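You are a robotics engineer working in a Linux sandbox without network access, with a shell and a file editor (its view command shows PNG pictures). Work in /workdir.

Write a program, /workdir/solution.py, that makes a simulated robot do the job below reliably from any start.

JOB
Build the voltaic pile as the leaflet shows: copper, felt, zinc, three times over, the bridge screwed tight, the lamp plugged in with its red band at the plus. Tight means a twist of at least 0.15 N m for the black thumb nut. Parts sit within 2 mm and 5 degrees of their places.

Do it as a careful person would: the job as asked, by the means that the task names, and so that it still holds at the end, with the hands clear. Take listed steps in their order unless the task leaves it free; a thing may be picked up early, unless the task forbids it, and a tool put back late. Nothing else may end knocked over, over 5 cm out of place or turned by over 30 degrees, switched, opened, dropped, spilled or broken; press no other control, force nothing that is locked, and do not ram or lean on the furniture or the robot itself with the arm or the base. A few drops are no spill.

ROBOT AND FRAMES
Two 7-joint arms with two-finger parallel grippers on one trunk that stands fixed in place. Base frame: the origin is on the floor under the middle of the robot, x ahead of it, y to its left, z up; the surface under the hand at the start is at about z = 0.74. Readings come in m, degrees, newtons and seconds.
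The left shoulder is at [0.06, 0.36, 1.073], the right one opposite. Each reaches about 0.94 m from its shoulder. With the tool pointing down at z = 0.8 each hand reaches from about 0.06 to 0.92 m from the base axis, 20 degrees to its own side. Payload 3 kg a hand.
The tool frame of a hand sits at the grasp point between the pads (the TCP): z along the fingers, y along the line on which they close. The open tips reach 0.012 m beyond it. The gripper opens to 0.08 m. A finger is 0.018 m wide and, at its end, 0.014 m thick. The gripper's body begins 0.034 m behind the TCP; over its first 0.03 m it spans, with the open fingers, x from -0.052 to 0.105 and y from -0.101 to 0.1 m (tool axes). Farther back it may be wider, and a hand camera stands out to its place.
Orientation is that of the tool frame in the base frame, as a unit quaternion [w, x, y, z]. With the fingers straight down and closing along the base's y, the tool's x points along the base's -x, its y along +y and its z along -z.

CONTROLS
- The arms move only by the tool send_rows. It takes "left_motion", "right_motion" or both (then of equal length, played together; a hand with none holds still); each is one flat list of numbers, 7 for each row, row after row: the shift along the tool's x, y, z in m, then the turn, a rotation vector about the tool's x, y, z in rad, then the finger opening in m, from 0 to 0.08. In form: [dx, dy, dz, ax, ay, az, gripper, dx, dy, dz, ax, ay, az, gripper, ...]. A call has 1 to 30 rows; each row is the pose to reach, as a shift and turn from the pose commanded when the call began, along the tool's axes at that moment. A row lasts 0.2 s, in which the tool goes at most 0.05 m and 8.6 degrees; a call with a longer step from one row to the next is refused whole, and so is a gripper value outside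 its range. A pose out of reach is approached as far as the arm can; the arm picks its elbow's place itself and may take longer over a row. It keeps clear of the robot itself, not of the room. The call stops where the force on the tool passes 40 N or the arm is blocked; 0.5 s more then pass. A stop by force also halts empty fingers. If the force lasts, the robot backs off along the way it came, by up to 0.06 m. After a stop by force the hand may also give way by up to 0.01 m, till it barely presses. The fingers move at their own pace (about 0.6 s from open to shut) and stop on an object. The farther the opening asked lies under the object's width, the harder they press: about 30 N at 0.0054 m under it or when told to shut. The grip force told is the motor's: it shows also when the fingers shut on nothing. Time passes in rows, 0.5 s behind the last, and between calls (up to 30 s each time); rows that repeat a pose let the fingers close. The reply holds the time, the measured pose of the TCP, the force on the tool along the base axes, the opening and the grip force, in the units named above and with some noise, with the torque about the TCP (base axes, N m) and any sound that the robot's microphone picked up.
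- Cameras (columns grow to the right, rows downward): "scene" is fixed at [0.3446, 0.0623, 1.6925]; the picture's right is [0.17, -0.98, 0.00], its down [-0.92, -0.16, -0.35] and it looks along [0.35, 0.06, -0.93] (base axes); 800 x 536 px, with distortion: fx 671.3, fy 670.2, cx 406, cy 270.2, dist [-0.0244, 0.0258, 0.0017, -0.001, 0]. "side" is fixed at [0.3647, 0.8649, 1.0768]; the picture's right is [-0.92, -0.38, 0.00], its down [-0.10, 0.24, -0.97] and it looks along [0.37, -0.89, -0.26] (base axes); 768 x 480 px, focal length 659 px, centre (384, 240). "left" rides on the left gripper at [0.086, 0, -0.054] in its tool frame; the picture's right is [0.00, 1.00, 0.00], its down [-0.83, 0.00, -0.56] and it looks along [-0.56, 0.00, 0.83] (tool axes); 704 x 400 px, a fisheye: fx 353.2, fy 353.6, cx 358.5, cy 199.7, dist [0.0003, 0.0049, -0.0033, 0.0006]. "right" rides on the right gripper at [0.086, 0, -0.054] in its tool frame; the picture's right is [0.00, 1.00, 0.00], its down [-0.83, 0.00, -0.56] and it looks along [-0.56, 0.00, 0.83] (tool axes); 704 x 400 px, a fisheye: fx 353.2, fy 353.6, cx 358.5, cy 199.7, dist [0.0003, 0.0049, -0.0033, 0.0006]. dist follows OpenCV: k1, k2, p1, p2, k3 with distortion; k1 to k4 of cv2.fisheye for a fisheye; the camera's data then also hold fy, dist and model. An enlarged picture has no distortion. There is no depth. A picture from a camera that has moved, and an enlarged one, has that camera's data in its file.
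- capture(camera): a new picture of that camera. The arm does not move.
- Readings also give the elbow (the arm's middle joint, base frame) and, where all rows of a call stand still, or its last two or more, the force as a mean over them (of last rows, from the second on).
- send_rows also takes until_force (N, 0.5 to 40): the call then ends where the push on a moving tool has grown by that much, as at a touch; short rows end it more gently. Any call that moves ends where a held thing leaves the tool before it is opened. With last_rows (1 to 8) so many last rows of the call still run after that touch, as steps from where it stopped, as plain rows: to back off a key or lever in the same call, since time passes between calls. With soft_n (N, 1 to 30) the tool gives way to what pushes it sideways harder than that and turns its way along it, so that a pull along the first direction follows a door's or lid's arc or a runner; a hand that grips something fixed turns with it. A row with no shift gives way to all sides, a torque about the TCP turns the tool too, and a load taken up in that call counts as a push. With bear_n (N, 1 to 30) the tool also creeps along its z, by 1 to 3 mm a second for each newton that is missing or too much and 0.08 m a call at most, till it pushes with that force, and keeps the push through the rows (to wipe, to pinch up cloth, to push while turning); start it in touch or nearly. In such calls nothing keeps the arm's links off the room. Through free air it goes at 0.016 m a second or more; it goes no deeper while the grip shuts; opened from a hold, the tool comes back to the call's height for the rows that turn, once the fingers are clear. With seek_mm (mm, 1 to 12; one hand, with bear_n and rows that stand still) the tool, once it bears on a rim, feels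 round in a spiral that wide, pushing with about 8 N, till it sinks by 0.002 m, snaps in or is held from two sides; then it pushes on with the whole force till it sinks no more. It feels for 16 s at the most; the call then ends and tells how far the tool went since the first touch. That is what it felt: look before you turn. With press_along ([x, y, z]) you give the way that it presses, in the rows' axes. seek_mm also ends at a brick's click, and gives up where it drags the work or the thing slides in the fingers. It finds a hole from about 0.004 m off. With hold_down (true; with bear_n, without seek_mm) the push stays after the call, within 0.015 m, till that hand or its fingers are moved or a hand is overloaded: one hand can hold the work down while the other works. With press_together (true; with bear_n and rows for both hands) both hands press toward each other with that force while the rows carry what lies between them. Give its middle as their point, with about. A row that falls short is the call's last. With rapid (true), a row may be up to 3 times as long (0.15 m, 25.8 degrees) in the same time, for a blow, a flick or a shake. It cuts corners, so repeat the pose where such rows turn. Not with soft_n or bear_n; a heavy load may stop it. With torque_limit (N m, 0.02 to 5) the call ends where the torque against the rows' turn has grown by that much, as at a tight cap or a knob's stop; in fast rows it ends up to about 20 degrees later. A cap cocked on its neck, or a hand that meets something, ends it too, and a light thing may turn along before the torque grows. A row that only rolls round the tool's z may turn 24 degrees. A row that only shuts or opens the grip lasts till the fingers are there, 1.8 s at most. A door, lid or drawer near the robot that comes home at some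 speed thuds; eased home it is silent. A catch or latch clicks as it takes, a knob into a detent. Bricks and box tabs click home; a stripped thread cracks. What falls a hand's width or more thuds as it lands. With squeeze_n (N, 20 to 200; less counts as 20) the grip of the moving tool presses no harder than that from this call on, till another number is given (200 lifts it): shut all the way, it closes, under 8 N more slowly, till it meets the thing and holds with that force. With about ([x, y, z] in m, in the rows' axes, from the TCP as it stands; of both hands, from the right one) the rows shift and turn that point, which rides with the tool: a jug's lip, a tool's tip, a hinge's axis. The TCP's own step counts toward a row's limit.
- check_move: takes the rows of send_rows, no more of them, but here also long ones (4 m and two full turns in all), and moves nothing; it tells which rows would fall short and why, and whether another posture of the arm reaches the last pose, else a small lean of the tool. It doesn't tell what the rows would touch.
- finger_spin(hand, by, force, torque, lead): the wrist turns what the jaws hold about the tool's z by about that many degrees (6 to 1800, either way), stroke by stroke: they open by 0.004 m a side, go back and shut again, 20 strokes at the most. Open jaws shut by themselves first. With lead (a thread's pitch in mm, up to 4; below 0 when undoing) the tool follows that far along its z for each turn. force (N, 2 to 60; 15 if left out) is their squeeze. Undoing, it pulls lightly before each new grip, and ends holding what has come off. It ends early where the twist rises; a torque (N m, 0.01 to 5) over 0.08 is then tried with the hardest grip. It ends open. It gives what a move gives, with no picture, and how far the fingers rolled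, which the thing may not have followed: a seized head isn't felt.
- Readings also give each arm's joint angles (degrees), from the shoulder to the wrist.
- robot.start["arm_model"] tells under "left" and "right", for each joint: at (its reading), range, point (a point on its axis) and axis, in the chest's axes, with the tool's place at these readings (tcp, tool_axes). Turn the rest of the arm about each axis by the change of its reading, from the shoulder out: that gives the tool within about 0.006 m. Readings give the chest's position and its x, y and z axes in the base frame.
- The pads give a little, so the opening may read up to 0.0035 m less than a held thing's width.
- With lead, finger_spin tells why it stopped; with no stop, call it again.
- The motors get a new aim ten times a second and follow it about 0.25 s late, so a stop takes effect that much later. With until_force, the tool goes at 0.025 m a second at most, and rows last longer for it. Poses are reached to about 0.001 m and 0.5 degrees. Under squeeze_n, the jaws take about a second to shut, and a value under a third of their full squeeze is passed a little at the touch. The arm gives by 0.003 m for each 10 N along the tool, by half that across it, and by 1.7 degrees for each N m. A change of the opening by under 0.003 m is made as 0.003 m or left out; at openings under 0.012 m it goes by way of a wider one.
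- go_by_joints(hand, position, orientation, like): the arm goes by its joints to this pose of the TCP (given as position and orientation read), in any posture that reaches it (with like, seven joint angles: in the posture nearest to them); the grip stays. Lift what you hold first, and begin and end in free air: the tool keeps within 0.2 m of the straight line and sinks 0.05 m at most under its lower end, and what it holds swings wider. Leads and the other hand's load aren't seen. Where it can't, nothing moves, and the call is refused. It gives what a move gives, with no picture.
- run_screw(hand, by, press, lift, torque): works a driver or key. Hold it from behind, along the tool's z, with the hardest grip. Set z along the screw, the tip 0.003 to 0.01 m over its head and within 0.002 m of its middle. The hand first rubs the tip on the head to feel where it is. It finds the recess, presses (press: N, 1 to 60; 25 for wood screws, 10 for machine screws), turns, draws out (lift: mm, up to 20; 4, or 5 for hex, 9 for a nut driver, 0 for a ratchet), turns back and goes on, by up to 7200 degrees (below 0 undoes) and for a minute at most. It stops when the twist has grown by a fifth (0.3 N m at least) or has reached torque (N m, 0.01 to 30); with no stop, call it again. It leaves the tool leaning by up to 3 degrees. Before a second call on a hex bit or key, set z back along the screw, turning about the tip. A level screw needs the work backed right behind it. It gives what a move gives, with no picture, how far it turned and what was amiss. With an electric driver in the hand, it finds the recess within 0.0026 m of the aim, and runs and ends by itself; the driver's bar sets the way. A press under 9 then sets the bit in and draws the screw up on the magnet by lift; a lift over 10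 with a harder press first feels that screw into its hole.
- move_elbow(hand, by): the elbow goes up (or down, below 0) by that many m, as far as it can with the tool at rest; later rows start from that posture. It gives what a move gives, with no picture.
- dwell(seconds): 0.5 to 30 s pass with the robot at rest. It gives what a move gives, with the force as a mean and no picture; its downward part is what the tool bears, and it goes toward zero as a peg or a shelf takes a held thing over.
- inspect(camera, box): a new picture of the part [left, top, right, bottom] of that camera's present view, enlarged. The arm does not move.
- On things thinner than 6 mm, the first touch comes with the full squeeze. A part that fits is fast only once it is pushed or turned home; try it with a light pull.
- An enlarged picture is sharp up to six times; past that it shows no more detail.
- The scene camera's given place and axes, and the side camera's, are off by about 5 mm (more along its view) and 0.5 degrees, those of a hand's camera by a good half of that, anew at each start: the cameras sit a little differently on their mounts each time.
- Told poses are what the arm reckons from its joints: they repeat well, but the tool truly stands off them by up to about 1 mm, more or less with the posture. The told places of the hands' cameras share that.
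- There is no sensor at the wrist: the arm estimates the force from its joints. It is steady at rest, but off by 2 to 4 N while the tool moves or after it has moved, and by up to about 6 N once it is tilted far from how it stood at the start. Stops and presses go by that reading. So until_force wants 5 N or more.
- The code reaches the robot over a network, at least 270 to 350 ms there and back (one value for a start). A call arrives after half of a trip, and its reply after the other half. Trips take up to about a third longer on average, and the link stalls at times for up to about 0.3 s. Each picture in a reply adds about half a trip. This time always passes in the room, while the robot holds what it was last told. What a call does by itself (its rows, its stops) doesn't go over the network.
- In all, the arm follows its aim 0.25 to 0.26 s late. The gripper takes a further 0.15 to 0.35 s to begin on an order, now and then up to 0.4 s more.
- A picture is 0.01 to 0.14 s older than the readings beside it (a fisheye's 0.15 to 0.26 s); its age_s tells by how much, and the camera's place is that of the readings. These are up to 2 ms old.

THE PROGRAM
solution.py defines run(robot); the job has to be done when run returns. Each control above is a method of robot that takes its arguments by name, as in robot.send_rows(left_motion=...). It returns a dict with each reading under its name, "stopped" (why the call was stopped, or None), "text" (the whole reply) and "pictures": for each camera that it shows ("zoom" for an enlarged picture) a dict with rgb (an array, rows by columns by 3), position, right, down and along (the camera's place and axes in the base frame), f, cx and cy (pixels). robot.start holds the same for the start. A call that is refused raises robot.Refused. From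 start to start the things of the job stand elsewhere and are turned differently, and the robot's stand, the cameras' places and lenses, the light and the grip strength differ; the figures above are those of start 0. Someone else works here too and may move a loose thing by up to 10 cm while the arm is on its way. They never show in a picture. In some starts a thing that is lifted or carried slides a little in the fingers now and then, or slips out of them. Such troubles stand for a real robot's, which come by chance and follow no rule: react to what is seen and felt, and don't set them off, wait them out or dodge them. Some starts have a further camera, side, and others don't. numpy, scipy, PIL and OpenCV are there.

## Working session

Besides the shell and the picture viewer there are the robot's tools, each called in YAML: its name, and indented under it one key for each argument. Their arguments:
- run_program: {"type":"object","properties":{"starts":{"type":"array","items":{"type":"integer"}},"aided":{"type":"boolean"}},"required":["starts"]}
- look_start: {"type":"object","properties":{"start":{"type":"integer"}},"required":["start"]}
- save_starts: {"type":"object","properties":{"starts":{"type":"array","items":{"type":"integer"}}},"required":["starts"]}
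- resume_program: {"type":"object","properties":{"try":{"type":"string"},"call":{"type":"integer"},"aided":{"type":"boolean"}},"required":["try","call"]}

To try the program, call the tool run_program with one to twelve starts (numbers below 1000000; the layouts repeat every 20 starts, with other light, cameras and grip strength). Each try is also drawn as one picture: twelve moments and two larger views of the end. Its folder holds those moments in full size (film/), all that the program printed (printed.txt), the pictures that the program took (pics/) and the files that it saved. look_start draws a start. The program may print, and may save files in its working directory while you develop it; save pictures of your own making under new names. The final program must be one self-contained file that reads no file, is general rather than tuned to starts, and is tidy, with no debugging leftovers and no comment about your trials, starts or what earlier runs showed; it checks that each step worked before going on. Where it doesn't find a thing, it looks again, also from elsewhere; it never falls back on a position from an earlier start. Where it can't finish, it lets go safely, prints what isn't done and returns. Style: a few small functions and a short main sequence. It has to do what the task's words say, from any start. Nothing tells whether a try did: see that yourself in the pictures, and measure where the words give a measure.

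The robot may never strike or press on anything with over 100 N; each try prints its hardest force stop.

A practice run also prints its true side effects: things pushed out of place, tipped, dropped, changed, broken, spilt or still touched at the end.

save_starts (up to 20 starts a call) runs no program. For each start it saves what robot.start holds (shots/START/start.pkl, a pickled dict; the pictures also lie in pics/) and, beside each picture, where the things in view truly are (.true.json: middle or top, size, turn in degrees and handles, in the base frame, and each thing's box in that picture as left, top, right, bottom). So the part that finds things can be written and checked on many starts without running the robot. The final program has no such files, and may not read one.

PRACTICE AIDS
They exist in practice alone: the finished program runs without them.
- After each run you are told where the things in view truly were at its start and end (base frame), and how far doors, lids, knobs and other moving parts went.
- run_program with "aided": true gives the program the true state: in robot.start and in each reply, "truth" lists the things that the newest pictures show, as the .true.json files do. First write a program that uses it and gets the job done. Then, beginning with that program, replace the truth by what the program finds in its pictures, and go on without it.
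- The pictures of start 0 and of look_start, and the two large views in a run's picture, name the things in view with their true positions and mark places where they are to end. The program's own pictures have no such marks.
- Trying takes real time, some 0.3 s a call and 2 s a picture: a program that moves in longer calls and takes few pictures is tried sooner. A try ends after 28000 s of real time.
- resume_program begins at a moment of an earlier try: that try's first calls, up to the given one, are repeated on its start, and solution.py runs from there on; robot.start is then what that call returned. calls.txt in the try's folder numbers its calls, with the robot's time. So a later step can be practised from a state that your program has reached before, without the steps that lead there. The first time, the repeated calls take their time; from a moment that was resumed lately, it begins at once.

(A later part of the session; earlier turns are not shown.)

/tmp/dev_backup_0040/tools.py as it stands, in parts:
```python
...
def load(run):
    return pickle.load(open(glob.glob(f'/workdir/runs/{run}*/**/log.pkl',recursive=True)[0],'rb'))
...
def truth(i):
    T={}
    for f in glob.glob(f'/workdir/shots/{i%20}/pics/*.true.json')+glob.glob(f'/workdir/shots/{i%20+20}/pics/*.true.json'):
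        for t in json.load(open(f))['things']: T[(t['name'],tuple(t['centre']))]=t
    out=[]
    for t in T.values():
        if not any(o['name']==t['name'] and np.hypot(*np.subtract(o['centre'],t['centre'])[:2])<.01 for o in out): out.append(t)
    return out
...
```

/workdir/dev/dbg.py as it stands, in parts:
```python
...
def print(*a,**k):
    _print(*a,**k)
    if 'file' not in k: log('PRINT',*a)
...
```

```bash
cd /workdir; cat dev/p6_job.py; cat dev/loop.py dev/dbg.py dev/ls.sh
```

```text
# ---------------------------------------------------------------- taking and putting down

def pick_up(bench, step):
    """Takes a part for this step, with the hand and the grip that serve best."""
    bench.search()
    routes = {part: Route(bench, step, part) for part in bench.loose if part.kind == step.kind}
    if not routes:
        bench.lost.clear()
        raise Mishap(f"no {step.kind} is to be seen")
    part = min(routes, key=lambda part: routes[part].best_pick(part)[0] - 100 * part.has_strayed())
    route, bench.last_seen = routes[part], part.pose[:2, 3]
    bench.loose.remove(part)
    for yaw in (0, 40, -40, 0):
        cost, arm, grip = route.best_pick(part)
        if np.isfinite(cost):
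            bench.aim = arm.side, part.pose @ grip
            bench.use(arm).travel(shift(z=60) @ part.pose @ grip, jaws_for(step.kind, grip))
        elif yaw or MODELS[step.kind].props:
            break
        else:
            bench.use(bench.arm_for(part.pose[:3, 3])).watch(part.pose[:3, 3], 150, yaw, 0)
        expected, part = part.pose, bench.look_closely(step.kind, part.pose)
        if part.quality < 0.27:
            raise Mishap(f"the {step.kind} is no longer where it was")
        part.pose = MODELS[step.kind].turned_like(part.pose, expected)
        if np.isfinite(cost) and (gap(expected, part.pose) < (4, 6)).all():
            return close_on(arm, part, grip)
    slide_free(bench, route, part)


def slide_free(bench, route, part):
    """Presses the shut fingertips on a part that can't be gripped where it is, and slides it into the open."""
    model, way = MODELS[part.kind], route.best_slide(part)
    top = carry(part.pose, model.body())[:, 2].max()
    point = np.r_[model.centre(part.pose)[:2], top] + unit(way) * 12 * MM * part.pose[2, 2] * bool(model.props)
    cost, arm, hand = route.best_touch(point, way)
    if cost > 20:
        raise Mishap(f"no hand can get at the {part.kind} where it lies")
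    bench.use(arm).travel(shift(z=60) @ hand)
    arm.grip(0)
    arm.move(shift(z=15) @ hand, 10, until_force=10)
    arm.move(shift(z=(TABLE - top) / MM + model.level(part.pose)) @ hand, 2, until_force=6)
    arm.send([shift(*way * share) @ arm.pose for share in np.linspace(0, 1, 11)], arm.pose,
             bear_n=6, press_along=(-arm.pose[2, :3]).tolist())
    bench.last_seen = arm.pose[:2, 3]
    arm.rise(30)


def close_on(arm, part, grip):
    model, hand, width = MODELS[part.kind], part.pose @ grip, arm.jaws - 8
    arm.move(shift(z=25) @ hand, 20, until_force=15)
    if not arm.move(hand, 5, until_force=8) and gap(arm.pose, hand)[0] > 2:
        arm.rise(30)
        raise Mishap(f"the hand met something on its way to the {part.kind}")
    arm.grip(0)
    if not (-11 if part.kind == "felt" else -4.5) < arm.opening - width < 2:
        arm.grip(width + 8)
        raise Mishap(f"the fingers didn't close well on the {part.kind}")
    arm.load, arm.held, arm.width = part.kind, inv(arm.pose) @ part.pose, arm.opening
    if model.symmetry == 1:
        arm.held = arm.held @ turn("z", heading(inv(arm.held)))
    arm.held[1, 3] -= model.centre(arm.held)[1]
    arm.rise(20, 5)


def check_load(arm):
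    """Measures how the part sits between the fingers. Tells whether it was seen."""
    model = MODELS[arm.load].squashed(arm.opening + 0.3) if arm.load == "felt" else MODELS[arm.load]
    expected, axes = arm.pose @ arm.held, arm.pose[:3, :3]
    view = arm.look_at(model, expected)
    T, share = best_fit(view, model, expected, np.array([3, 0.7, 3, 0.5, 8, 0.5]), axes)
    unturned = fit(view, model, pose(T[:3, 3], expected[:3, :3]), (1, 0.7, 1, 0.05, 0.05, 0.05), axes=axes)
    if gap(expected, T)[1] < 4 and unturned[1] > share - 0.05:
        T, share = unturned
    shiny = arm.load == "bridge"     # seen at a slant, it mirrors the room
    seen = (shiny and share > 0.7) or min(share, paint_match(view, model, T)[1]) > 0.35
    arm.held = inv(arm.pose) @ T if seen else arm.held
    return seen


def hover(bench, arm, step):
    """Brings the part over its next stop and measures both. Gives the stop's name and the part's pose there."""
    above = shift(z=49)
    for slack in (1, 1, 1.5, 2):
        name, place = Route(bench, step).best_stop(arm)
        if name is None:
            break
        bench.aim = arm.side, place @ inv(arm.held)
        arm.travel(above @ place @ inv(arm.held))
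        if not check_load(arm):
            break
        if name == "seat":
            place = bench.check_stand(arm) @ place
        elif name == "holder":
            place = bench.check_holder(arm) @ place
        if (gap(arm.pose, above @ place @ inv(arm.held)) / slack < (3 if arm.load == "nut" else 6, 4)).all():
            return name, place
    bench.failed.append(bench.aim)
    return None, None


def approach(arm, hand, height):
    """Goes down in two stages, so that the arm settles just short of that height over the hand's pose."""
    for more in (15, 3):
        if not arm.move(shift(z=height + more) @ hand, 8, until_force=12):
            arm.rise(20)
            raise Mishap(f"the {arm.load} met something too soon")


def thread(arm, hand, at_least):
    """Lowers the part to the hand's pose. If it sticks more than at_least mm short, feels for the way in."""
    arm.move(hand, 3, until_force=10)
    for _ in range(2):
        if arm.height_over(hand) > at_least:
            arm.press(6, 3, seek_mm=2)
    if arm.height_over(hand) > at_least:
        arm.rise(25, 5)
        raise Mishap(f"the {arm.load} caught on the way in")


def lay_down(bench, arm, place=None):
    """Puts the part on the table, at the given pose or else on any free spot."""
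    hand = place @ inv(arm.held) if place is not None else bench.free_spot(arm)
    arm.travel(shift(z=12 - (arm.underside(hand) - TABLE) / MM) @ hand)
    arm.rise(-13, 1, until_force=6)
    T = levelled(arm.pose @ arm.held, 30)
    bench.loose.append(Part(arm.load, shift(z=-MODELS[arm.load].level(T)) @ T))
    arm.let_go()


def stand_in_holder(bench, arm, place):
    hand = place @ inv(arm.held)
    approach(arm, hand, PIN - 3)
    thread(arm, hand, 4)
    arm.let_go()
    bench.loose.append(Part("plug", shift(z=-3) @ place))


# ---------------------------------------------------------------- building

def slip_on(bench, arm, step, hand):
    """Threads a disc or the bridge on, and takes it as far down as the hand can go."""
    approach(arm, hand, ON_POST)
    if step.kind == "felt":     # the grip pinches its hole, so it slides down by itself
        thread(arm, hand, 4)
    else:
        depths = np.arange(0, POST_TOP - ON_POST - step.pose[2, 3] / MM, 0.5)
        hands = np.array([shift(z=-depth) @ hand for depth in depths])
        depth = depths[bench.relief().room(hands, hand_shape(arm.opening + 6))[0] > 2.5].max(initial=0)
        thread(arm, shift(z=-depth) @ hand, depth + 1)
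    arm.let_go()


def screw_on(bench, arm, step, hand):
    approach(arm, hand, THREAD)
    arm.move(shift(z=3) @ hand, 1.5, until_force=6)
    bench.tight = tighten(arm, hand)


def tighten(arm, hand):
    """Runs the nut down, lightly at first, till the full twist has twice failed to turn it. Tells whether it has."""
    height, firm = arm.height_over(hand), 0
    for _ in range(12):
        rolled, hard = arm.spin(15 if height > 1.5 else 40)
        height = max(0, height - rolled / 360 * PITCH)
        firm += hard and rolled < 25 and height < 1.5
        if firm == 2:
            return True
        arm.move(shift(z=height) @ hand, 5, until_force=10)
    return False


def plug_in(bench, arm, step, hand):
    approach(arm, hand, PIN)
    thread(arm, hand, PIN - 2)
    for force, sideways in ((28, 4), (30, 2)):
        arm.press(force, 12, soft_n=sideways)
        if "snap" in arm.reply.get("heard", ""):
            break
    arm.let_go()


def drive_home(bench, step):
    """Finishes a part that has stuck short of its seat: turns a nut on, pushes anything else with the fingertips."""
    x, z = POST_X if step.kind == "bridge" else step.pose[0, 3] / MM, step.pose[2, 3] / MM
    height = {"nut": z + 17, "plug": 24}.get(step.kind, max(z + 2 * MODELS[step.kind].half[2] + 12, POST_TOP - 32))
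    arm, hand = bench.over_stand(x, height, bench.arms)
    bench.use(arm).travel(shift(z=POST_TOP + 45 - height) @ hand)
    hand = bench.check_stand(arm) @ hand
    arm.travel(shift(z=POST_TOP + 16 - height) @ hand, 38 if step.kind == "nut" else 14)
    reached = arm.move(hand, 1.5, until_force=30 if step.kind == "plug" else 12)
    bench.tight = step.kind == "nut" and reached and tighten(arm, hand)


def is_seated(bench, step):
    """Looks, from up to three sides, whether the part sits on the stand as it should."""
    model, arm = MODELS[step.kind], bench.arm
    arm.rise(max(0, 65 + 20 * (step.kind == "plug") - arm.height_over(bench.stand @ step.pose)))
    for yaw in (None, -30, 40):
        if yaw:
            arm.watch((bench.stand @ step.pose)[:3, 3], 170, yaw * arm.sign, 0)
            bench.check_stand(arm)
        seat = bench.stand @ step.pose
        view = arm.look_at(model, seat)
        T, share = fit(view, model, seat, (0.7, 0.7, 3, 1, 1, 2), (4, 2.5, 1.5, 1, 0.6))
        if min(share, paint_match(view, model, T)[1]) > 0.42 and apart(T, seat) < 4 and abs(difference(seat, T)[2]) < 3:
            return bench.tight or step.kind != "nut"
    return False


def has_arrived(bench, step):
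    """Tells whether a part that has just left the hand is in its place. If it lies nowhere else, it is driven home."""
    bench.last_seen, missing = bench.arm.pose[:2, 3], bench.missing()[step.kind]
    if missing == bench.lost[step.kind] or apart(bench.arm.pose, bench.stand @ step.pose) > 80:
        return False
    if attempt(is_seated, bench, step):
        return True
    bench.search()
    if bench.missing()[step.kind] < missing:
        return False
    for _ in range(2):
        attempt(drive_home, bench, step)
        if attempt(is_seated, bench, step):
            return True
    raise Mishap(f"the {step.kind} is neither in its place nor anywhere else to be seen")


def advance(bench, step):
    """Takes the part one stop further: to its seat on the stand, or to where it can be gripped better."""
    arm = bench.arm
    name, place = hover(bench, arm, step)
    if name == "seat":
        {"nut": screw_on, "plug": plug_in}.get(step.kind, slip_on)(bench, arm, step, place @ inv(arm.held))
    else:
        (stand_in_holder if name == "holder" else lay_down)(bench, arm, place)


def attempt(action, bench, step):
    """Gives the action's result; a mishap is told, and the pose that led to it is avoided from then on."""
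    try:
        return action(bench, step)
    except Mishap as mishap:
        print(f"Step {len(bench.placed) + 1}: {mishap}.")
        bench.failed += [bench.aim] if bench.aim else []


def install(bench, step):
    """Does one step of the leaflet; after a mishap it is taken up again from how things then lie."""
    bench.failed, bench.tight = [], False
    for _ in range(14):
        if not bench.arm.load:
            attempt(pick_up, bench, step)
        if bench.arm.load:
            attempt(advance, bench, step)
            if has_arrived(bench, step):
                return
    raise Mishap(f"the {step.kind} wouldn't go on")


def draw_nearer(bench):
    """Slides the stand a little toward the robot by its stud, if its sockets are out of easy reach."""
    sockets = (bench.stand @ shift(SOCKET_X, 0, 20))[:3, 3]
    if min(arm.strain(hand_pose(sockets, arm.bearing(sockets))) for arm in bench.arms) < 3.2:
        return
    arm, hand = bench.over_stand(STUD_X, 33, [bench.arm_for(bench.holder[:3, 3])])
    bench.use(arm).travel(shift(z=77) @ hand, 32)
    hand = bench.check_stand(arm) @ hand
    arm.travel(shift(z=50) @ hand, 32)
    if arm.move(hand, 8, until_force=8):
        arm.grip(0)
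        way = shift(*unit((arm.shoulder - sockets) * [1, 1, 0]) * 38)
        arm.move(way @ arm.pose, 4, until_force=25)
        bench.stand = way @ bench.stand
        arm.grip(32)
    arm.rise(75)
    bench.check_stand(arm)


def clear_hands(bench):
    for arm in sorted(bench.arms, key=lambda arm: -arm.pose[0, 3]):
        with suppress(Mishap):
            if arm.load:
                lay_down(bench, arm)
        with suppress(Mishap):
            arm.park()


def run(robot):
    bench = Bench(robot)
    try:
        bench.get_ready()
        with suppress(Mishap):
            draw_nearer(bench)
        while bench.todo:
            install(bench, bench.todo[0])
            bench.placed.append(bench.todo.pop(0))
    except Exception as mishap:     # whatever it is, the hands still have to let go and get clear
        print(f"Giving up: {mishap}.")
    clear_hands(bench)
    print("Not done: " + ", ".join(step.kind for step in bench.todo) + "." if bench.todo else "The pile is built.")

# ==== drop loop (practice harness): drops parts on their way to the stand, again and again
PLAN=[('bridge',24)]
def _true(b,kind,near):
    r=b.arms[0].robot.capture(camera='scene'); r2=b.arms[0].robot.capture(camera=b.arm.side); out=[]
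    for t in (r.get('truth') or [],r2.get('truth') or []):
        if isinstance(t,dict): t=t.get('things',t)
        out+=[x for x in t if kind in x['name'] and 'board' not in x['name']]
    x=min(out,key=lambda x:np.hypot(*np.subtract(x['centre'][:2],near)),default=None)
    return x and (x['centre'],x.get('yaw'),x.get('tilt'),x.get('foot_top_z'))
_sf=slide_free
def slide_free(b,route,part):
    c=MODELS[part.kind].centre(part.pose); t0=_true(b,part.kind,c[:2]); log('SLIDE0',show(part.pose),'TRUTH',t0)
    _sf(b,route,part); log('SLIDE1','TRUTH',_true(b,part.kind,c[:2]))
_bsl=Route.best_slide; _bt=Route.best_touch
def _bt2(s,p,w):
    c,a,h=_bt(s,p,w); log('SLIDE way',w,'cost %.1f'%c,show(h)); return c,a,h
Route.best_touch=_bt2
print=lambda *a,**k: log('PRINT',*a)
def run(robot):
    robot=_Spy(robot); b=Bench(robot); b.get_ready(); rng=np.random.default_rng(int(abs(b.stand[0,3])*1e7))
    with suppress(Mishap): draw_nearer(b)
    for kind,N in PLAN:
        while b.todo[0].kind!=kind: install(b,b.todo[0]); b.placed.append(b.todo.pop(0))
        log('LOOP',kind)
        step=next(s for s in b.todo if s.kind==kind); home=None; b.failed=[]; first=True
        for n in range(N+1):
            b.failed=[]; tries=0; c0=_clock[1]
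            while not b.arm.load and tries<7: attempt(pick_up,b,step); tries+=1
            arm=b.arm; log('RESULT',kind,n,'ok' if arm.load else 'FAIL','tries',tries,'calls',_clock[1]-c0)
            if not arm.load:
                _print('FAIL',kind,n,_true(b,kind,b.last_seen)); return
            if home is None: home=(arm.pose@arm.held)[:3,3].copy(); h0=arm.pose.copy()
            try:
                if n==N: break
                seat=(b.stand@step.pose)[:3,3]
                for _ in range(200):
                    s=rng.uniform(-.05,.85); p=home+(seat-home)*s+rng.normal(size=3)*.012
                    goal=hand_pose(p,arm.bearing(p)+rng.uniform(-100,100),rng.choice([0,0,10,-10,20,-20,30]))
                    goal[2,3]+=CLEAR-arm.underside(goal)-rng.choice([0,0,.04])*(s<.4)
                    if arm.strain(goal)<3: break
                arm.travel(goal); v=unit((seat-home)*[1,1,0])*rng.choice([0,15,30]); start=arm.pose
                poses=[shift(*v*k)@start for k in (.5,1,1.5)]; steps=inv(start)@np.array(poses)
                rows=np.column_stack([steps[:,:3,3],Rotation.from_matrix(steps[:,:3,:3]).as_rotvec(),np.full(3,(arm.opening+rng.uniform(4,9)+8*(kind=='felt'))*MM)])
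                arm.note(robot.send_rows(**{arm.side+'_motion':rows.ravel().tolist()})); arm.note(robot.dwell(seconds=2.5))
                arm.load=None; arm.grip(arm.width+14+8*(kind=='felt')); b.last_seen=arm.pose[:2,3]
                log('DROP',kind,n,show(arm.pose),'TRUTH',_true(b,kind,b.last_seen))
            except Mishap as m:
                log('PRINT harness',m); b.last_seen=arm.pose[:2,3]
    clear_hands(b)


# ==== debug harness
import sys,functools,time as _t
np.set_printoptions(suppress=True,precision=2,linewidth=250)
_truth=[]; _log=[None]; _n=[0]; _clock=[0,0]
def log(*a):
    if _log[0] is None: _log[0]=open('log.txt','w')
    _print(f'[{_clock[1]} {_clock[0]:.0f}s]',*a,file=_log[0],flush=True)
def show(T): return f"{(T[:3,3]*1e3).round(1)} y{heading(T):.1f} t{angle(T[:3,2],Z):.1f}"
def _name(m): return next((k for k,v in MODELS.items() if v.half==m.half and v.spots==m.spots),'?')
def _overlay(view,model,T,tag):
    im=np.clip(view.image,0,255).astype(np.uint8).copy()
    p,o,vis=edge_points(view,model.edges,T)
    for u in view.project(p)[vis]:
        if abs(u).max()<5000: cv2.circle(im,(int(round(u[0]*16)),int(round(u[1]*16))),16,(0,255,0),-1,cv2.LINE_AA,4)
    cv2.imwrite(f'o{_clock[1]:03d}_{tag}.jpg',im[...,::-1])
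def _wrapfit(f):
    def g(view,model,start,*a,**k):
        T,q=f(view,model,start,*a,**k); who=sys._getframe(1).f_code.co_name
        if who not in('settle','best_fit','calibrate','look_closely','identify'):
            pm=paint_match(view,model,T)[1] if model.paint is not None else 0
            log('  fit',who,_name(model),show(T),f'q{q:.2f} p{pm:.2f} d',difference(start,T).round(1)); _overlay(view,model,T,f'{who}_{_name(model)}_{q:.2f}')
        return T,q
    return g
fit,best_fit=map(_wrapfit,(fit,best_fit))
_lc=Bench.look_closely; _la=Arm.look_at; _lastview=[None]
def _la2(s,*a): _lastview[0]=_la(s,*a); return _lastview[0]
Arm.look_at=_la2
def look_closely(b,kind,T):
    model=MODELS[kind]; p=_lc(b,kind,T); view=_lastview[0]; who=sys._getframe(1).f_code.co_name
    U,q=(p.pose,p.quality) if p else (T,0)
    log('  fit',who,kind,show(U),f'q{q:.2f} p{paint_match(view,model,U)[1]:.2f} d',difference(T,model.turned_like(U,T)).round(1)); _overlay(view,model,U,f'{who}_{kind}_{q:.2f}')
    return p
Bench.look_closely=look_closely
_print=print
def print(*a,**k):
    _print(*a,**k)
    if 'file' not in k: log('PRINT',*a)
class _Spy:
    def __init__(s,r): s.r=r; s.start=r.start; s.Refused=r.Refused
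    def __getattr__(s,name):
        def call(**k):
            out=getattr(s.r,name)(**k); _clock[1]+=1; _clock[0]=out.get('clock',_clock[0])
            side=k.get('hand') or ('left' if 'left_motion' in k else 'right' if 'right_motion' in k else None)
            if 'truth' in out: _truth[:]=[out['truth']]
            if side:
                f=sys._getframe(1); names=[]
                while f and len(names)<6:
                    if f.f_code.co_name not in('_send2','send','move','<genexpr>','reach','rise','<lambda>'): names.append(f.f_code.co_name)
                    f=f.f_back
                log(side[0].upper(),'<'.join(names[:2]),np.round(np.array(out[side+'_position'])*1e3,1),'F',out[side+'_ft_force'],'o',round(out[side+'_opening']*1e3,1),out[side+'_grasp_force'],{a:b for a,b in k.items() if 'motion' not in a and a not in('hand','press_along')} or '',(out['stopped'] or '')[:110],out.get('heard',''),out.get('fingers rolled',''),'E%.0f'%(out[side+'_elbow'][1]*1e3))
            return out
        return call
_run=run
def run(robot):
    t0=_t.process_time(); _run(_Spy(robot)); log('cpu',_t.process_time()-t0)
_bp=Route.best_pick; _bs=Route.best_stop
def _bs2(s,arm):
    n,T=_bs(s,arm); log('STOP',s.kind,n,T is not None and show(T@inv(arm.held))); return n,T
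Route.best_stop=_bs2
_inst=install
def install(b,step):
    log('==== step',len(b.placed)+1,step.kind); return _inst(b,step)
cd /workdir/runs; for d in $1_*; do echo "== $d"; sed -n '/LOOP/,$p' $d/log.txt | grep -E "DROP|RESULT|SLIDE|PRINT" | sed -E 's/^\[([0-9]+) [0-9]+s\] /\1 /; s/DROP \w+ [0-9]+ \[[^]]*\] y\S+ t\S+ TRUTH/D/; s/, \[0\.[0-9]+, 0\.[0-9]+\]\)/)/; s/RESULT \w+ //; s/ +/ /g' | awk '/ D /{d=$0; next} /ok tries 1 /{d=""; n++; next} {if(d)print d; d=""; print "   " $0} END{print n " plain"}' | cut -c1-140; done
```

```bash
cd /workdir; bash dev/ls.sh 059 | head -150; cat dev/show.py dev/v57.py dev/t4.py dev/plan.py
```

```text
== 059_start1
260 D ([0.6, -0.002, 0.742], 27.0, 180)
   266 SLIDE0 [602.4 -3.5 748.4] y27.3 t50.0 TRUTH ([0.6, -0.002, 0.742], 27.0, 180)
   266 SLIDE way [-15.32 12.86 0. ] cost 0.0 [597.2 0.1 771.4] y-75.0 t180.0
   276 SLIDE1 TRUTH None
   288 1 ok tries 2 calls 28
319 D ([0.653, -0.049, 0.753], -40.0, 15)
   335 PRINT Step 10: the fingers didn't close well on the bridge.
   349 3 ok tries 2 calls 30
377 D ([0.562, 0.046, 0.742], -38.0, 180)
   384 SLIDE0 [563.6 45. 742.1] y141.7 t11.7 TRUTH ([0.562, 0.046, 0.742], -38.0, 180)
   384 SLIDE way [ 3.47 -19.7 0. ] cost 0.0 [565.9 33.7 760.5] y-75.0 t180.0
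   395 SLIDE1 TRUTH None
   402 SLIDE0 [568.7 25.3 741.9] y142.1 t6.3 TRUTH None
   402 SLIDE way [ 3.47 -19.7 0. ] cost 0.0 [570.9 13.7 759.9] y-75.0 t180.0
   413 SLIDE1 TRUTH None
   420 SLIDE0 [573.2 5.2 741.9] y142.1 t6.6 TRUTH None
   420 SLIDE way [18.79 6.84 0. ] cost 0.0 [584.6 9.5 759.9] y-75.0 t180.0
   430 SLIDE1 TRUTH None
   444 5 ok tries 4 calls 67
451 D ([0.683, -0.113, 0.756], 18.0, 166)
   460 SLIDE0 [ 685.5 -113.7 752.2] y18.6 t11.2 TRUTH ([0.683, -0.113, 0.756], 18.0, 166)
   460 SLIDE way [-50. 0. 0.] cost 0.0 [ 673.7 -113.3 772.6] y90.0 t180.0
   470 SLIDE1 TRUTH ([0.655, -0.112, 0.75], 17.0, 180)
   481 6 ok tries 2 calls 30
545 D ([0.714, -0.117, 0.756], 149.0, 148)
   552 SLIDE0 [ 715.3 -118.6 754.1] y149.7 t31.4 TRUTH ([0.714, -0.117, 0.756], 149.0, 148)
   552 SLIDE way [-15.32 12.86 0. ] cost 0.0 [ 708. -111.1 775.6] y60.0 t180.0
   561 SLIDE1 TRUTH ([0.708, -0.108, 0.75], 153.0, 180)
   576 10 ok tries 2 calls 31
606 D ([0.73, -0.149, 0.75], -101.0, 0)
   614 SLIDE0 [ 731.6 -149.6 748. ] y78.6 t0.0 TRUTH ([0.73, -0.149, 0.75], -101.0, 0)
   614 SLIDE way [10. 17.32 0. ] cost 0.2 [ 737.6 -139.2 764. ] y15.0 t180.0
   623 SLIDE1 TRUTH ([0.738, -0.137, 0.75], -101.0, 0)
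   629 SLIDE0 [ 739.6 -138.1 749.4] y79.0 t3.1 TRUTH ([0.738, -0.137, 0.75], -101.0, 0)
   629 SLIDE way [ 10. -17.32 0. ] cost 0.2 [ 745.7 -148.5 766.9] y15.0 t180.0
   638 SLIDE1 TRUTH ([0.748, -0.15, 0.75], -100.0, 21)
   644 SLIDE0 [ 748.4 -150.4 746.7] y78.9 t19.6 TRUTH ([0.748, -0.15, 0.75], -100.0, 21)
   644 SLIDE way [15.32 12.86 0. ] cost 0.7 [ 754.6 -143.1 768.7] y-0.0 t165.0
   653 SLIDE1 TRUTH ([0.758, -0.141, 0.747], -95.0, 16)
   659 SLIDE0 [ 759. -142.3 744.5] y84.3 t15.3 TRUTH ([0.758, -0.141, 0.747], -95.0, 16)
   659 SLIDE way [10. 17.32 0. ] cost 0.2 [ 765.3 -132.2 765. ] y15.0 t180.0
   668 SLIDE1 TRUTH ([0.767, -0.131, 0.742], -95.0, 0)
   674 SLIDE0 [ 768. -132.1 742.3] y85.3 t3.0 TRUTH ([0.767, -0.131, 0.742], -95.0, 0)
   674 SLIDE way [ 3.47 -19.7 0. ] cost 0.2 [ 770. -144. 760.6] y15.0 t180.0
   683 SLIDE1 TRUTH ([0.771, -0.15, 0.742], -96.0, 0)
   689 SLIDE0 [ 772.5 -150.5 740. ] y84.7 t0.0 TRUTH ([0.771, -0.15, 0.742], -96.0, 0)
   689 SLIDE way [ 3.47 19.7 0. ] cost 0.2 [ 774.6 -138.7 756. ] y15.0 t180.0
   698 SLIDE1 TRUTH ([0.776, -0.131, 0.742], -95.0, 0)
   704 SLIDE0 [ 777.6 -131.7 740. ] y84.8 t0.0 TRUTH ([0.776, -0.131, 0.742], -95.0, 0)
   704 SLIDE way [ 3.47 -19.7 0. ] cost 0.2 [ 779.7 -143.5 756. ] y15.0 t180.0
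   713 SLIDE1 TRUTH ([0.78, -0.148, 0.742], -95.0, 0)
   713 12 FAIL tries 7 calls 107
7 plain
== 059_start16
306 D ([0.578, -0.04, 0.742], 0.0, 180)
   316 SLIDE0 [578.3 -41.3 741.7] y0.3 t8.2 TRUTH ([0.578, -0.04, 0.742], 0.0, 180)
   316 SLIDE way [-46.98 -17.1 0. ] cost 0.0 [567.1 -45.1 759.3] y75.0 t180.0
   325 SLIDE1 TRUTH ([0.533, -0.056, 0.742], 0.0, 180)
   333 SLIDE0 [532.2 -57.1 741.9] y0.3 t5.5 TRUTH ([0.533, -0.056, 0.742], 0.0, 180)
   333 SLIDE way [-32.89 -11.97 0. ] cost 0.0 [520.9 -61.3 760.1] y-90.0 t180.0
   344 SLIDE1 TRUTH None
   356 3 ok tries 3 calls 50
363 D ([0.649, -0.164, 0.759], 57.0, 90)
   372 SLIDE0 [ 650.5 -166.4 759. ] y46.5 t90.0 TRUTH ([0.649, -0.164, 0.759], 57.0, 90)
   372 SLIDE way [-10. 17.32 0. ] cost 0.0 [ 648.8 -165.3 782. ] y60.0 t180.0
   381 SLIDE1 TRUTH ([0.645, -0.159, 0.75], 66.0, 180)
   392 4 ok tries 2 calls 29
400 D ([0.619, -0.052, 0.742], -10.0, 180)
   406 SLIDE0 [618.6 -52.8 740. ] y169.5 t0.0 TRUTH ([0.619, -0.052, 0.742], -10.0, 180)
   406 SLIDE way [32.89 11.97 0. ] cost 0.0 [629.9 -48.7 756. ] y75.0 t180.0
   415 SLIDE1 TRUTH None
   427 5 ok tries 2 calls 27
501 D ([0.654, -0.028, 0.742], -168.0, 0)
   508 SLIDE0 [653.4 -29.7 743. ] y11.9 t11.8 TRUTH ([0.654, -0.028, 0.742], -168.0, 0)
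   508 SLIDE way [ 46.98 -17.1 0. ] cost 0.1 [664.4 -33.3 761.8] y-45.0 t180.0
   518 SLIDE1 TRUTH ([0.696, -0.044, 0.742], -168.0, 0)
   532 9 ok tries 2 calls 31
   536 PRINT harness the part slipped out of the fingers
678 D ([0.624, -0.184, 0.759], 60.0, 80)
   687 SLIDE0 [ 621.3 -183. 766.7] y58.2 t63.6 TRUTH ([0.624, -0.184, 0.759], 60.0, 80)
   687 SLIDE way [50. 0. 0.] cost 0.0 [ 628.2 -183.8 791.1] y60.0 t180.0
   696 SLIDE1 TRUTH ([0.63, -0.187, 0.75], 55.0, 0)
   791 17 ok tries 2 calls 113
798 D ([0.616, -0.017, 0.742], 12.0, 0)
   807 SLIDE0 [615.4 -17.9 742.2] y12.1 t5.4 TRUTH ([0.616, -0.017, 0.742], 12.0, 0)
   807 SLIDE way [ 46.98 -17.1 0. ] cost 0.0 [626.5 -21.8 760.2] y75.0 t180.0
   816 SLIDE1 TRUTH ([0.662, -0.033, 0.742], 12.0, 0)
   829 18 ok tries 2 calls 31
   854 PRINT harness the part slipped out of the fingers
   865 SLIDE0 [ 677.1 -185.7 759. ] y-89.1 t90.0 TRUTH ([0.676, -0.185, 0.759], -97.0, 90)
   865 SLIDE way [ 10. -17.32 0. ] cost 0.0 [ 675.1 -185.5 782. ] y60.0 t180.0
   874 SLIDE1 TRUTH ([0.684, -0.192, 0.75], -97.0, 180)
   886 20 ok tries 2 calls 32
   907 PRINT harness the part slipped out of the fingers
   916 PRINT Step 10: the hand met something on its way to the bridge.
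   927 22 ok tries 2 calls 20
   931 PRINT harness the part slipped out of the fingers
17 plain
== 059_start8
   275 PRINT harness the part slipped out of the fingers
292 D ([0.613, 0.083, 0.762], -13.0, 0)
   298 SLIDE0 [610.9 81.5 763.2] y166.0 t7.6 TRUTH ([0.613, 0.083, 0.762], -13.0, 0)
   298 SLIDE way [ -3.47 -19.7 0. ] cost 0.0 [608.8 70. 782.3] y90.0 t180.0
   307 SLIDE1 TRUTH ([0.609, 0.065, 0.762], -13.0, 0)
   321 2 ok tries 2 calls 29
385 D ([0.649, 0.019, 0.742], 155.0, 180)
   394 SLIDE0 [647.7 18. 740.9] y154.4 t5.3 TRUTH ([0.649, 0.019, 0.742], 155.0, 180)
   394 SLIDE way [ 10. -17.32 0. ] cost 0.0 [653.7 7.8 758. ] y-75.0 t180.0
   404 SLIDE1 TRUTH ([0.66, 0.003, 0.742], 155.0, 180)
   414 SLIDE0 [658.8 1.2 741.5] y154.2 t4.9 TRUTH ([0.66, 0.003, 0.742], 155.0, 180)
   414 SLIDE way [-20. 0. 0.] cost 0.0 [646.9 1.3 759.2] y-75.0 t180.0
   424 SLIDE1 TRUTH None
   438 6 ok tries 3 calls 53
445 D ([0.645, 0.004, 0.742], 150.0, 0)
   452 SLIDE0 [644.2 3.5 746.9] y149.5 t39.5 TRUTH ([0.645, 0.004, 0.742], 150.0, 0)
   452 SLIDE way [-50. 0. 0.] cost 0.0 [634.3 2.4 769.1] y-75.0 t180.0
   462 SLIDE1 TRUTH ([0.597, 0.004, 0.742], 150.0, 0)
   472 SLIDE0 [595.9 2.6 742.2] y149.3 t6.4 TRUTH ([0.597, 0.004, 0.742], 150.0, 0)
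   472 SLIDE way [-18.79 6.84 0. ] cost 0.0 [584.8 6.9 760.2] y-75.0 t180.0
   483 SLIDE1 TRUTH ([0.579, 0.01, 0.742], 150.0, 0)
   491 SLIDE0 [578.1 8.8 742. ] y149.3 t6.6 TRUTH ([0.579, 0.01, 0.742], 150.0, 0)
   491 SLIDE way [18.79 -6.84 0. ] cost 0.0 [589.4 4.9 760. ] y75.0 t180.0
   500 SLIDE1 TRUTH ([0.596, 0.004, 0.742], 150.0, 0)
   507 SLIDE0 [595.2 3.3 741.5] y149.4 t6.7 TRUTH ([0.596, 0.004, 0.742], 150.0, 0)
   507 SLIDE way [-18.79 6.84 0. ] cost 0.0 [583.8 7.1 759.1] y-75.0 t180.0
   518 SLIDE1 TRUTH ([0.578, 0.01, 0.742], 150.0, 0)
   534 7 ok tries 5 calls 89
632 D ([0.642, -0.114, 0.75], -157.0, 180)
   645 PRINT Step 10: the fingers didn't close well on the bridge.
   658 12 ok tries 2 calls 26
665 D ([0.63, 0.023, 0.742], -28.0, 180)
   672 SLIDE0 [628.4 22. 741.7] y151.7 t5.8 TRUTH ([0.63, 0.023, 0.742], -28.0, 180)
   672 SLIDE way [ 10. -17.32 0. ] cost 0.0 [634.5 11.8 759.2] y-75.0 t180.0
   682 SLIDE1 TRUTH None
   699 13 ok tries 2 calls 34
707 D ([0.792, -0.088, 0.742], 73.0, 180)
   714 SLIDE0 [791.2 -88.8 740. ] y73.2 t0.0 TRUTH ([0.792, -0.088, 0.742], 73.0, 180)
   714 SLIDE way [-18.79 -6.84 0. ] cost 0.2 [779.9 -92.9 756. ] y15.0 t180.0
   723 SLIDE1 TRUTH None
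   730 SLIDE0 [773.8 -95.3 741.2] y73.3 t2.1 TRUTH None
   730 SLIDE way [ -3.47 -19.7 0. ] cost 0.2 [ 771.6 -107.2 758.4] y15.0 t180.0
   739 SLIDE1 TRUTH ([0.772, -0.113, 0.742], 73.0, 180)
   746 SLIDE0 [ 769.9 -115.9 748.5] y73.0 t13.8 TRUTH ([0.772, -0.113, 0.742], 73.0, 180)
   746 SLIDE way [ 3.47 -19.7 0. ] cost 0.2 [ 771.6 -127.1 770.4] y15.0 t180.0
   755 SLIDE1 TRUTH ([0.776, -0.131, 0.742], 73.0, 180)
   761 SLIDE0 [ 775.3 -131.7 740. ] y73.0 t0.0 TRUTH ([0.776, -0.131, 0.742], 73.0, 180)
   761 SLIDE way [-3.47 19.7 0. ] cost 0.2 [ 773.2 -119.9 756. ] y15.0 t180.0
   770 SLIDE1 TRUTH ([0.774, -0.112, 0.742], 73.0, 180)
   776 SLIDE0 [ 772.4 -114.5 746.6] y72.8 t11.9 TRUTH ([0.774, -0.112, 0.742], 73.0, 180)
import sys,glob,cv2
from tools import sheet
ims=[]
for a in sys.argv[3:]:
    run,pats=a.split(':')
    for pat in pats.split(','):
        for x in sorted(glob.glob(f'/workdir/runs/{run}/o{pat}*.jpg') or glob.glob(f'/workdir/runs/{run}/{pat}')):
            i=cv2.imread(x)[...,::-1].copy(); cv2.putText(i,run[4:]+' '+x.split('/')[-1][:-4],(5,22),0,.7,(255,255,0),2); ims.append(i)
sheet(ims,int(sys.argv[1]),w=int(sys.argv[2]))
import re,glob,cv2,json,sys
from tools import *
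import prog as P
def picmap(d):
    fs=sorted([f for f in glob.glob(d+'/pics/*.png') if not f.split('/')[-1].startswith('000')],key=lambda f:int(f.split('/')[-1].split('_')[0]))
    cs=[int(l.split()[0]) for l in open(d+'/calls.txt') if l.split()[-1] in('capture','inspect')]
    assert len(fs)==len(cs),(len(fs),len(cs))
    return dict(zip(cs,fs))
def get(f):
    p=json.load(open(f[:-4]+'.json')); p['rgb']=cv2.imread(f)[...,::-1]; return p
if __name__=='__main__':
  ims=[]
  for d in sorted(glob.glob(f'/workdir/runs/{sys.argv[1]}_*')):
    L=open(d+'/log.txt').read(); pm=picmap(d)
    for m in re.finditer(r'RESULT (\w+) (\d+) FAIL',L):
        n,t=re.findall(r'\[(\d+) \d+s\] DROP .* TRUTH (.*)',L[:m.start()])[-1]; t=eval(t); c=np.array(t[0])
        for k in [k for k in sorted(pm) if k>int(n)]:
            v=P.View(get(pm[k]))
            if v.inside(v.project(c),100):
                ims.append(cv2.resize(crop(np.clip(v.image,0,255).astype(np.uint8),v.project(c),int(v.focal[0]*.085/np.linalg.norm(v.pose[:3,3]-c)),f'{d[-7:]} {k} t{t[2]}'),(380,380))); break
  sheet(ims,4)
from plan import *
from tools import sheet,cv2
import time
cases=[(1,[0.699,-0.157,0.756],122,-35),(1,[0.699,-0.157,0.756],122,35),(16,[0.6,-0.029,0.742],19,0),(19,[0.681,-0.199,0.75],-73,0),(2,[0.644,-0.14,0.742],-10,0),(8,[0.725,-0.155,0.755],-87,26),(8,[0.725,-0.155,0.755],-87,-26),(1,[.689,-.062,.759],71,90)]
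ims=[]
for i,c,yaw,roll in cases:
    b=bench_of(i); b.loose=[p for p in b.loose if p.kind=='nut']; b.placed,b.todo=b.todo[:9],b.todo[9:]
    part=Part('bridge',pose(c)@turn('z',yaw)@turn('x',roll)@shift(z=-2)); t=time.time()
    r=Route(b,b.todo[0],part); c0=r.best_pick(part)[0]; way=r.best_slide(part); M=MODELS['bridge']
    top=carry(part.pose,M.body())[:,2].max(); point=np.r_[M.centre(part.pose)[:2],top]+unit(way)*12*MM*part.pose[2,2]
    cost,arm,hand=r.best_touch(point,way); print(i,roll,'pick',c0,way,'touch %.1f'%cost,arm.side,heading(hand).round(),angle(hand[:3,2],-Z).round(),'%.1fs'%(time.time()-t))
    im=cv2.cvtColor(np.clip((r.relief.layers[0]-TABLE)*8000,0,200).astype(np.uint8),cv2.COLOR_GRAY2RGB); im=cv2.resize(im,None,fx=4,fy=4,interpolation=cv2.INTER_NEAREST)
    px=lambda P:((P[:,:2]-r.relief.CORNER)/r.relief.CELL*4+2).astype(np.int32)
    for T,col in((part.pose,(255,255,0)),(shift(*way)@part.pose,(0,255,0))): cv2.polylines(im,[cv2.convexHull(px(carry(T,M.body())))],True,col)
    cv2.polylines(im,[cv2.convexHull(px(carry(hand@shift(z=12),block(9,14))))],True,(255,0,0))
    u=px(np.array([c]))[0]; n=px(np.array([c+part.pose[:3,2]*.03]))[0]; cv2.line(im,tuple(map(int,u)),tuple(map(int,n)),(0,255,255)); ims.append(im[u[1]-190:u[1]+190,u[0]-190:u[0]+190])
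sheet(ims,4)
# offline planning from the true places
import sys,time,pickle
from tools import truth
import prog as P
from prog import *
np.set_printoptions(suppress=True,precision=2,linewidth=200)
KN={'copper disc':'copper','felt disc':'felt','zinc disc':'zinc','brass bridge':'bridge','black thumb nut':'nut','lamp plug':'plug'}
class R: pass
def bench_of(i):
    r=R(); r.start=pickle.load(open(f'/workdir/shots/{i}/start.pkl','rb')); b=Bench(r)
    for t in truth(i):
        c=np.array(t['centre']); k=KN.get(t['name'])
        if t['name']=='pile stand': b.stand=pose((*c[:2],.76))@turn('z',t['yaw'])
        elif k and k!='plug': b.loose.append(Part(k,pose(c)@shift(z=-MODELS[k].half[2])@turn('z',t['yaw'])))
    b.note_boards()
    sockets=(b.stand@shift(SOCKET_X,0,20))[:3,3]
    if min(arm.strain(hand_pose(sockets,arm.bearing(sockets))) for arm in b.arms)>=3.2:
        arm=b.arm_for(b.holder[:3,3]); b.stand=shift(*unit((arm.shoulder-sockets)*[1,1,0])*38)@b.stand; print('drawn',i)
    return b
if __name__=='__main__':
    print([t for t in truth(10) if 'plug' in t['name'] or 'stand' in t['name']])
    for i in range(20):
        b=bench_of(i); out=[]
        for step in list(b.todo[:-1]):
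            routes={p:Route(b,step,p) for p in b.loose if p.kind==step.kind}
            p=min(routes,key=lambda p:routes[p].best_pick(p)[0]); c,arm,g=routes[p].best_pick(p)
            out.append(f'{arm.side[0]}{c:.1f}/{angle(g[:3,2],-Z):.0f}'); b.loose.remove(p); b.placed.append(b.todo.pop(0))
        print(i,' '.join(out))
```

```bash
cd /workdir; ls runs | tail -30; ls runs/059_start16 | head -20; ls shots | head -60; python3 - <<'E'
import json,glob
for i in range(20):
    f=glob.glob(f'shots/{i}/pics/*scene*.true.json')
    if not f: continue
    t=json.load(open(f[0]))
    if isinstance(t,dict): t=t.get('things',t)
    out=[]
    for x in t:
        if any(k in x['name'] for k in('leaflet','fitting','stand','easel')): out.append((x['name'],x.get('centre'),x.get('size'),x.get('yaw')))
    print(i,out)
E
```

```text
054_start195
054_start196
054_start197
054_start198
054_start199
055_start198
056_start180
056_start181
056_start182
056_start183
056_start184
056_start185
056_start186
056_start187
056_start188
056_start189
057_start1
057_start13
057_start16
057_start19
057_start2
057_start4
057_start5
057_start8
058_start1
058_start16
058_start8
059_start1
059_start16
059_start8
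calls.txt
film
film.png
log.txt
o006_find_stand_stand_0.99.jpg
o024_find_stand_stand_1.00.jpg
o040_scan_bridge_0.87.jpg
o041_scan_nut_0.65.jpg
o044_scan_nut_0.71.jpg
o045_scan_plug_0.65.jpg
o048_scan_copper_0.93.jpg
o049_scan_felt_0.88.jpg
o052_scan_zinc_0.93.jpg
o053_scan_nut_0.23.jpg
o054_scan_plug_0.17.jpg
o057_scan_zinc_0.22.jpg
o058_scan_plug_0.21.jpg
o061_scan_nut_0.33.jpg
o062_scan_nut_0.26.jpg
o063_scan_nut_0.15.jpg
0
1
10
11
12
13
14
15
16
17
18
19
2
20
21
22
23
24
25
26
27
28
29
3
30
31
32
33
34
35
36
37
38
39
4
40
41
42
43
44
45
46
47
48
49
5
50
51
52
53
54
55
56
57
58
59
6
7
8
9
0 [('pile stand', [0.664, 0.131, 0.78], [0.22, 0.12, 0.079], 117.0), ('fittings board', [0.735, -0.125, 0.753], [0.18, 0.22, 0.026], -90.0)]
1 [('pile stand', [0.568, 0.141, 0.78], [0.22, 0.12, 0.079], -29.0), ('fittings board', [0.635, -0.128, 0.753], [0.18, 0.22, 0.026], -89.0)]
2 [('pile stand', [0.668, -0.012, 0.78], [0.22, 0.12, 0.079], -105.0)]
3 [('pile stand', [0.658, 0.083, 0.78], [0.22, 0.12, 0.079], 71.0), ('fittings board', [0.697, -0.175, 0.753], [0.18, 0.22, 0.026], -86.0)]
4 [('pile stand', [0.633, 0.207, 0.78], [0.22, 0.12, 0.079], -3.0), ('fittings board', [0.632, -0.078, 0.753], [0.18, 0.22, 0.026], -90.0)]
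5 [('pile stand', [0.6, -0.015, 0.78], [0.22, 0.12, 0.079], -20.0), ('fittings board', [0.685, -0.275, 0.753], [0.18, 0.22, 0.026], -90.0)]
6 [('pile stand', [0.62, 0.088, 0.78], [0.22, 0.12, 0.079], 59.0), ('fittings board', [0.685, -0.175, 0.753], [0.18, 0.22, 0.026], -90.0)]
7 [('pile stand', [0.746, -0.031, 0.78], [0.22, 0.12, 0.079], 46.0), ('fittings board', [0.743, -0.281, 0.753], [0.18, 0.22, 0.026], -94.0)]
8 [('pile stand', [0.643, 0.107, 0.78], [0.22, 0.12, 0.079], -16.0), ('fittings board', [0.635, -0.125, 0.753], [0.18, 0.22, 0.026], -90.0)]
9 [('pile stand', [0.738, 0.151, 0.78], [0.22, 0.12, 0.079], 144.0), ('fittings board', [0.735, -0.075, 0.753], [0.18, 0.22, 0.026], -90.0)]
10 [('pile stand', [0.688, 0.154, 0.78], [0.22, 0.12, 0.079], 138.0), ('fittings board', [0.735, -0.075, 0.753], [0.18, 0.22, 0.026], -90.0)]
11 [('pile stand', [0.647, -0.002, 0.78], [0.22, 0.12, 0.079], -169.0), ('fittings board', [0.635, -0.225, 0.753], [0.18, 0.22, 0.026], -90.0)]
12 [('pile stand', [0.648, 0.018, 0.78], [0.22, 0.12, 0.079], -164.0), ('fittings board', [0.735, -0.225, 0.753], [0.18, 0.22, 0.026], -90.0)]
13 [('pile stand', [0.594, 0.029, 0.78], [0.22, 0.12, 0.079], -156.0), ('fittings board', [0.697, -0.221, 0.753], [0.18, 0.22, 0.026], -88.0)]
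14 [('pile stand', [0.606, 0.146, 0.78], [0.22, 0.12, 0.079], -179.0), ('fittings board', [0.635, -0.175, 0.753], [0.18, 0.22, 0.026], -90.0)]
15 [('pile stand', [0.626, 0.027, 0.78], [0.22, 0.12, 0.079], -172.0), ('fittings board', [0.695, -0.223, 0.753], [0.18, 0.22, 0.026], -87.0)]
16 [('pile stand', [0.567, 0.051, 0.78], [0.22, 0.12, 0.079], -169.0), ('fittings board', [0.635, -0.175, 0.753], [0.18, 0.22, 0.026], -90.0)]
17 [('pile stand', [0.552, 0.097, 0.78], [0.22, 0.12, 0.079], 161.0), ('fittings board', [0.647, -0.18, 0.753], [0.18, 0.22, 0.026], -91.0)]
18 [('pile stand', [0.649, -0.012, 0.78], [0.22, 0.12, 0.079], 6.0), ('fittings board', [0.688, -0.226, 0.753], [0.18, 0.22, 0.026], -85.0)]
19 [('pile stand', [0.64, 0.113, 0.78], [0.22, 0.12, 0.079], 5.0), ('fittings board', [0.62, -0.176, 0.753], [0.18, 0.22, 0.026], -86.0)]
```

```bash
cd /workdir; python3 - <<'E'
import json,glob,sys
sys.path.insert(0,'dev')
from tools import truth
for i in range(20):
    print(i,[(x['name'],x.get('centre'),x.get('size'),x.get('yaw')) for x in truth(i) if not any(k in x['name'] for k in ('disc','nut','plug','bridge','pile stand','fittings'))])
E
cd dev; python3 show.py 4 400 059_start1:o266_* 059_start1:266,384,402,420 059_start8:394,414,452,472,672 059_start16:316,333,508 2>&1 | tail -3; cat tools.py
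```

```text
0 []
1 []
2 [('orange t-shirt', [0.639, 0.547, 0.771], None, None)]
3 []
4 []
5 []
6 []
7 []
8 []
9 []
10 []
11 []
12 []
13 []
14 []
15 []
16 []
17 []
18 []
19 []
  File "/workdir/dev/tools.py", line 4, in sheet
    H=max(i.shape[0] for i in ims);W=max(i.shape[1] for i in ims)
ValueError: max() iterable argument is empty
import cv2,numpy as np,pickle,glob,sys
def sheet(ims,cols,out='v/a.png',w=None):
    if w: ims=[cv2.resize(i,(w,int(i.shape[0]*w/i.shape[1])),interpolation=cv2.INTER_AREA if w<i.shape[1] else cv2.INTER_CUBIC) for i in ims]
    H=max(i.shape[0] for i in ims);W=max(i.shape[1] for i in ims)
    ims=[cv2.copyMakeBorder(np.ascontiguousarray(i),0,H-i.shape[0],0,W-i.shape[1],cv2.BORDER_CONSTANT) for i in ims]
    while len(ims)%cols: ims.append(ims[0]*0)
    cv2.imwrite('/workdir/'+out,np.vstack([np.hstack(ims[i:i+cols]) for i in range(0,len(ims),cols)])[...,::-1])
def load(run):
    return pickle.load(open(glob.glob(f'/workdir/runs/{run}*/**/log.pkl',recursive=True)[0],'rb'))
from lib0 import project,rz,ry,Rot
def ortho(pic,O,R,xr,yr,res):
    xs=np.arange(xr[0],xr[1]+1e-9,res);ys=np.arange(yr[1],yr[0]-1e-9,-res)
    X,Y=np.meshgrid(xs,ys);P=np.array(O)+np.stack([X,Y,0*X],-1).reshape(-1,3)@R.T
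    u=project(pic,P).reshape(*X.shape,2).astype('f4')
    return cv2.remap(pic['rgb'],u[...,0],u[...,1],cv2.INTER_CUBIC)
def grid(im,xr,yr,res,step=.01):
    im=im.copy()
    for x in np.arange(np.ceil(xr[0]/step-1e-6)*step,xr[1],step):
        c=int(round((x-xr[0])/res)); im[::4,c]=(0,255,255); cv2.putText(im,'%d'%round(x*1e3),(c+1,10),0,.35,(0,255,0))
    for y in np.arange(np.ceil(yr[0]/step-1e-6)*step,yr[1],step):
        r=min(int(round((yr[1]-y)/res)),len(im)-1); im[r,::4]=(0,255,255); cv2.putText(im,'%d'%round(y*1e3),(0,r-1),0,.35,(0,255,0))
    return im
import json
def truth(i):
    T={}
    for f in glob.glob(f'/workdir/shots/{i%20}/pics/*.true.json')+glob.glob(f'/workdir/shots/{i%20+20}/pics/*.true.json'):
        for t in json.load(open(f))['things']: T[(t['name'],tuple(t['centre']))]=t
    out=[]
    for t in T.values():
        if not any(o['name']==t['name'] and np.hypot(*np.subtract(o['centre'],t['centre'])[:2])<.01 for o in out): out.append(t)
    return out
def overlay(view,items,text=''):
    import prog as P
    im=np.clip(view.image,0,255).astype(np.uint8).copy()
    for model,T in items:
        p,o,vis=P.edge_points(view,model.edges,T)
        for u in view.project(p)[vis]:
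            if abs(u).max()<5000: cv2.circle(im,(int(round(u[0]*16)),int(round(u[1]*16))),10,(0,255,0),-1,cv2.LINE_AA,4)
    return im
def crop(im,u,r,text=''):
    im=cv2.resize(cv2.getRectSubPix(im,(2*r,2*r),tuple(map(float,u))),(300,300),interpolation=cv2.INTER_CUBIC); cv2.putText(im,text,(3,15),0,.5,(255,255,0),1); return im
def runsheet(run,pat='',cols=3,w=450,sl=slice(None)):
    f=[x for x in sorted(glob.glob(f'/workdir/runs/{run}*/o[0-9]*.jpg')) if pat in x.split('/')[-1]][sl]
    ims=[cv2.imread(x)[...,::-1].copy() for x in f]
    for i,x in zip(ims,f): cv2.putText(i,x.split('/')[-1][:-4],(5,22),0,.8,(255,255,0),2)
    sheet(ims,cols,w=w)
if __name__=='__main__':
    a=sys.argv[1:]+['']*5
    runsheet(a[0],a[1],int(a[2] or 3),int(a[3] or 450),eval('slice('+(a[4] or 'None')+')'))
def pics(run):
    out=[]
    for f in sorted(glob.glob(f'/workdir/runs/{run}*/pics/*.png')):
        p=json.load(open(f[:-4]+'.json')); p['rgb']=cv2.imread(f)[...,::-1]; p['name']=f.split('/')[-1]; out.append(p)
    return out
```

```bash
cd /workdir/dev; ls ../runs/059_start1 | grep -E "^o(26|38|40|41)"; python3 show.py 4 380 059_start1:265,383,401,419 059_start8:393,413,451,471,671 059_start16:315,332,507; ls -la v/a.png ../v/a.png
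```

```text
o263_scan_bridge_0.60.jpg
o264_scan_nut_0.22.jpg
o381_scan_bridge_0.72.jpg
o382_scan_nut_0.07.jpg
o400_scan_bridge_0.72.jpg
o418_scan_bridge_0.70.jpg
-rw-r--r-- 1 agent agent 119892 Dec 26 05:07 ../v/a.pngTraceback (most recent call last):
  File "/workdir/dev/show.py", line 9, in <module>
    sheet(ims,int(sys.argv[1]),w=int(sys.argv[2]))
    ~~~~~^^^^^^^^^^^^^^^^^^^^^^^^^^^^^^^^^^^^^^^^^
  File "/workdir/dev/tools.py", line 4, in sheet
    H=max(i.shape[0] for i in ims);W=max(i.shape[1] for i in ims)
ValueError: max() iterable argument is empty
ls: cannot access 'v/a.png': No such file or directory
```

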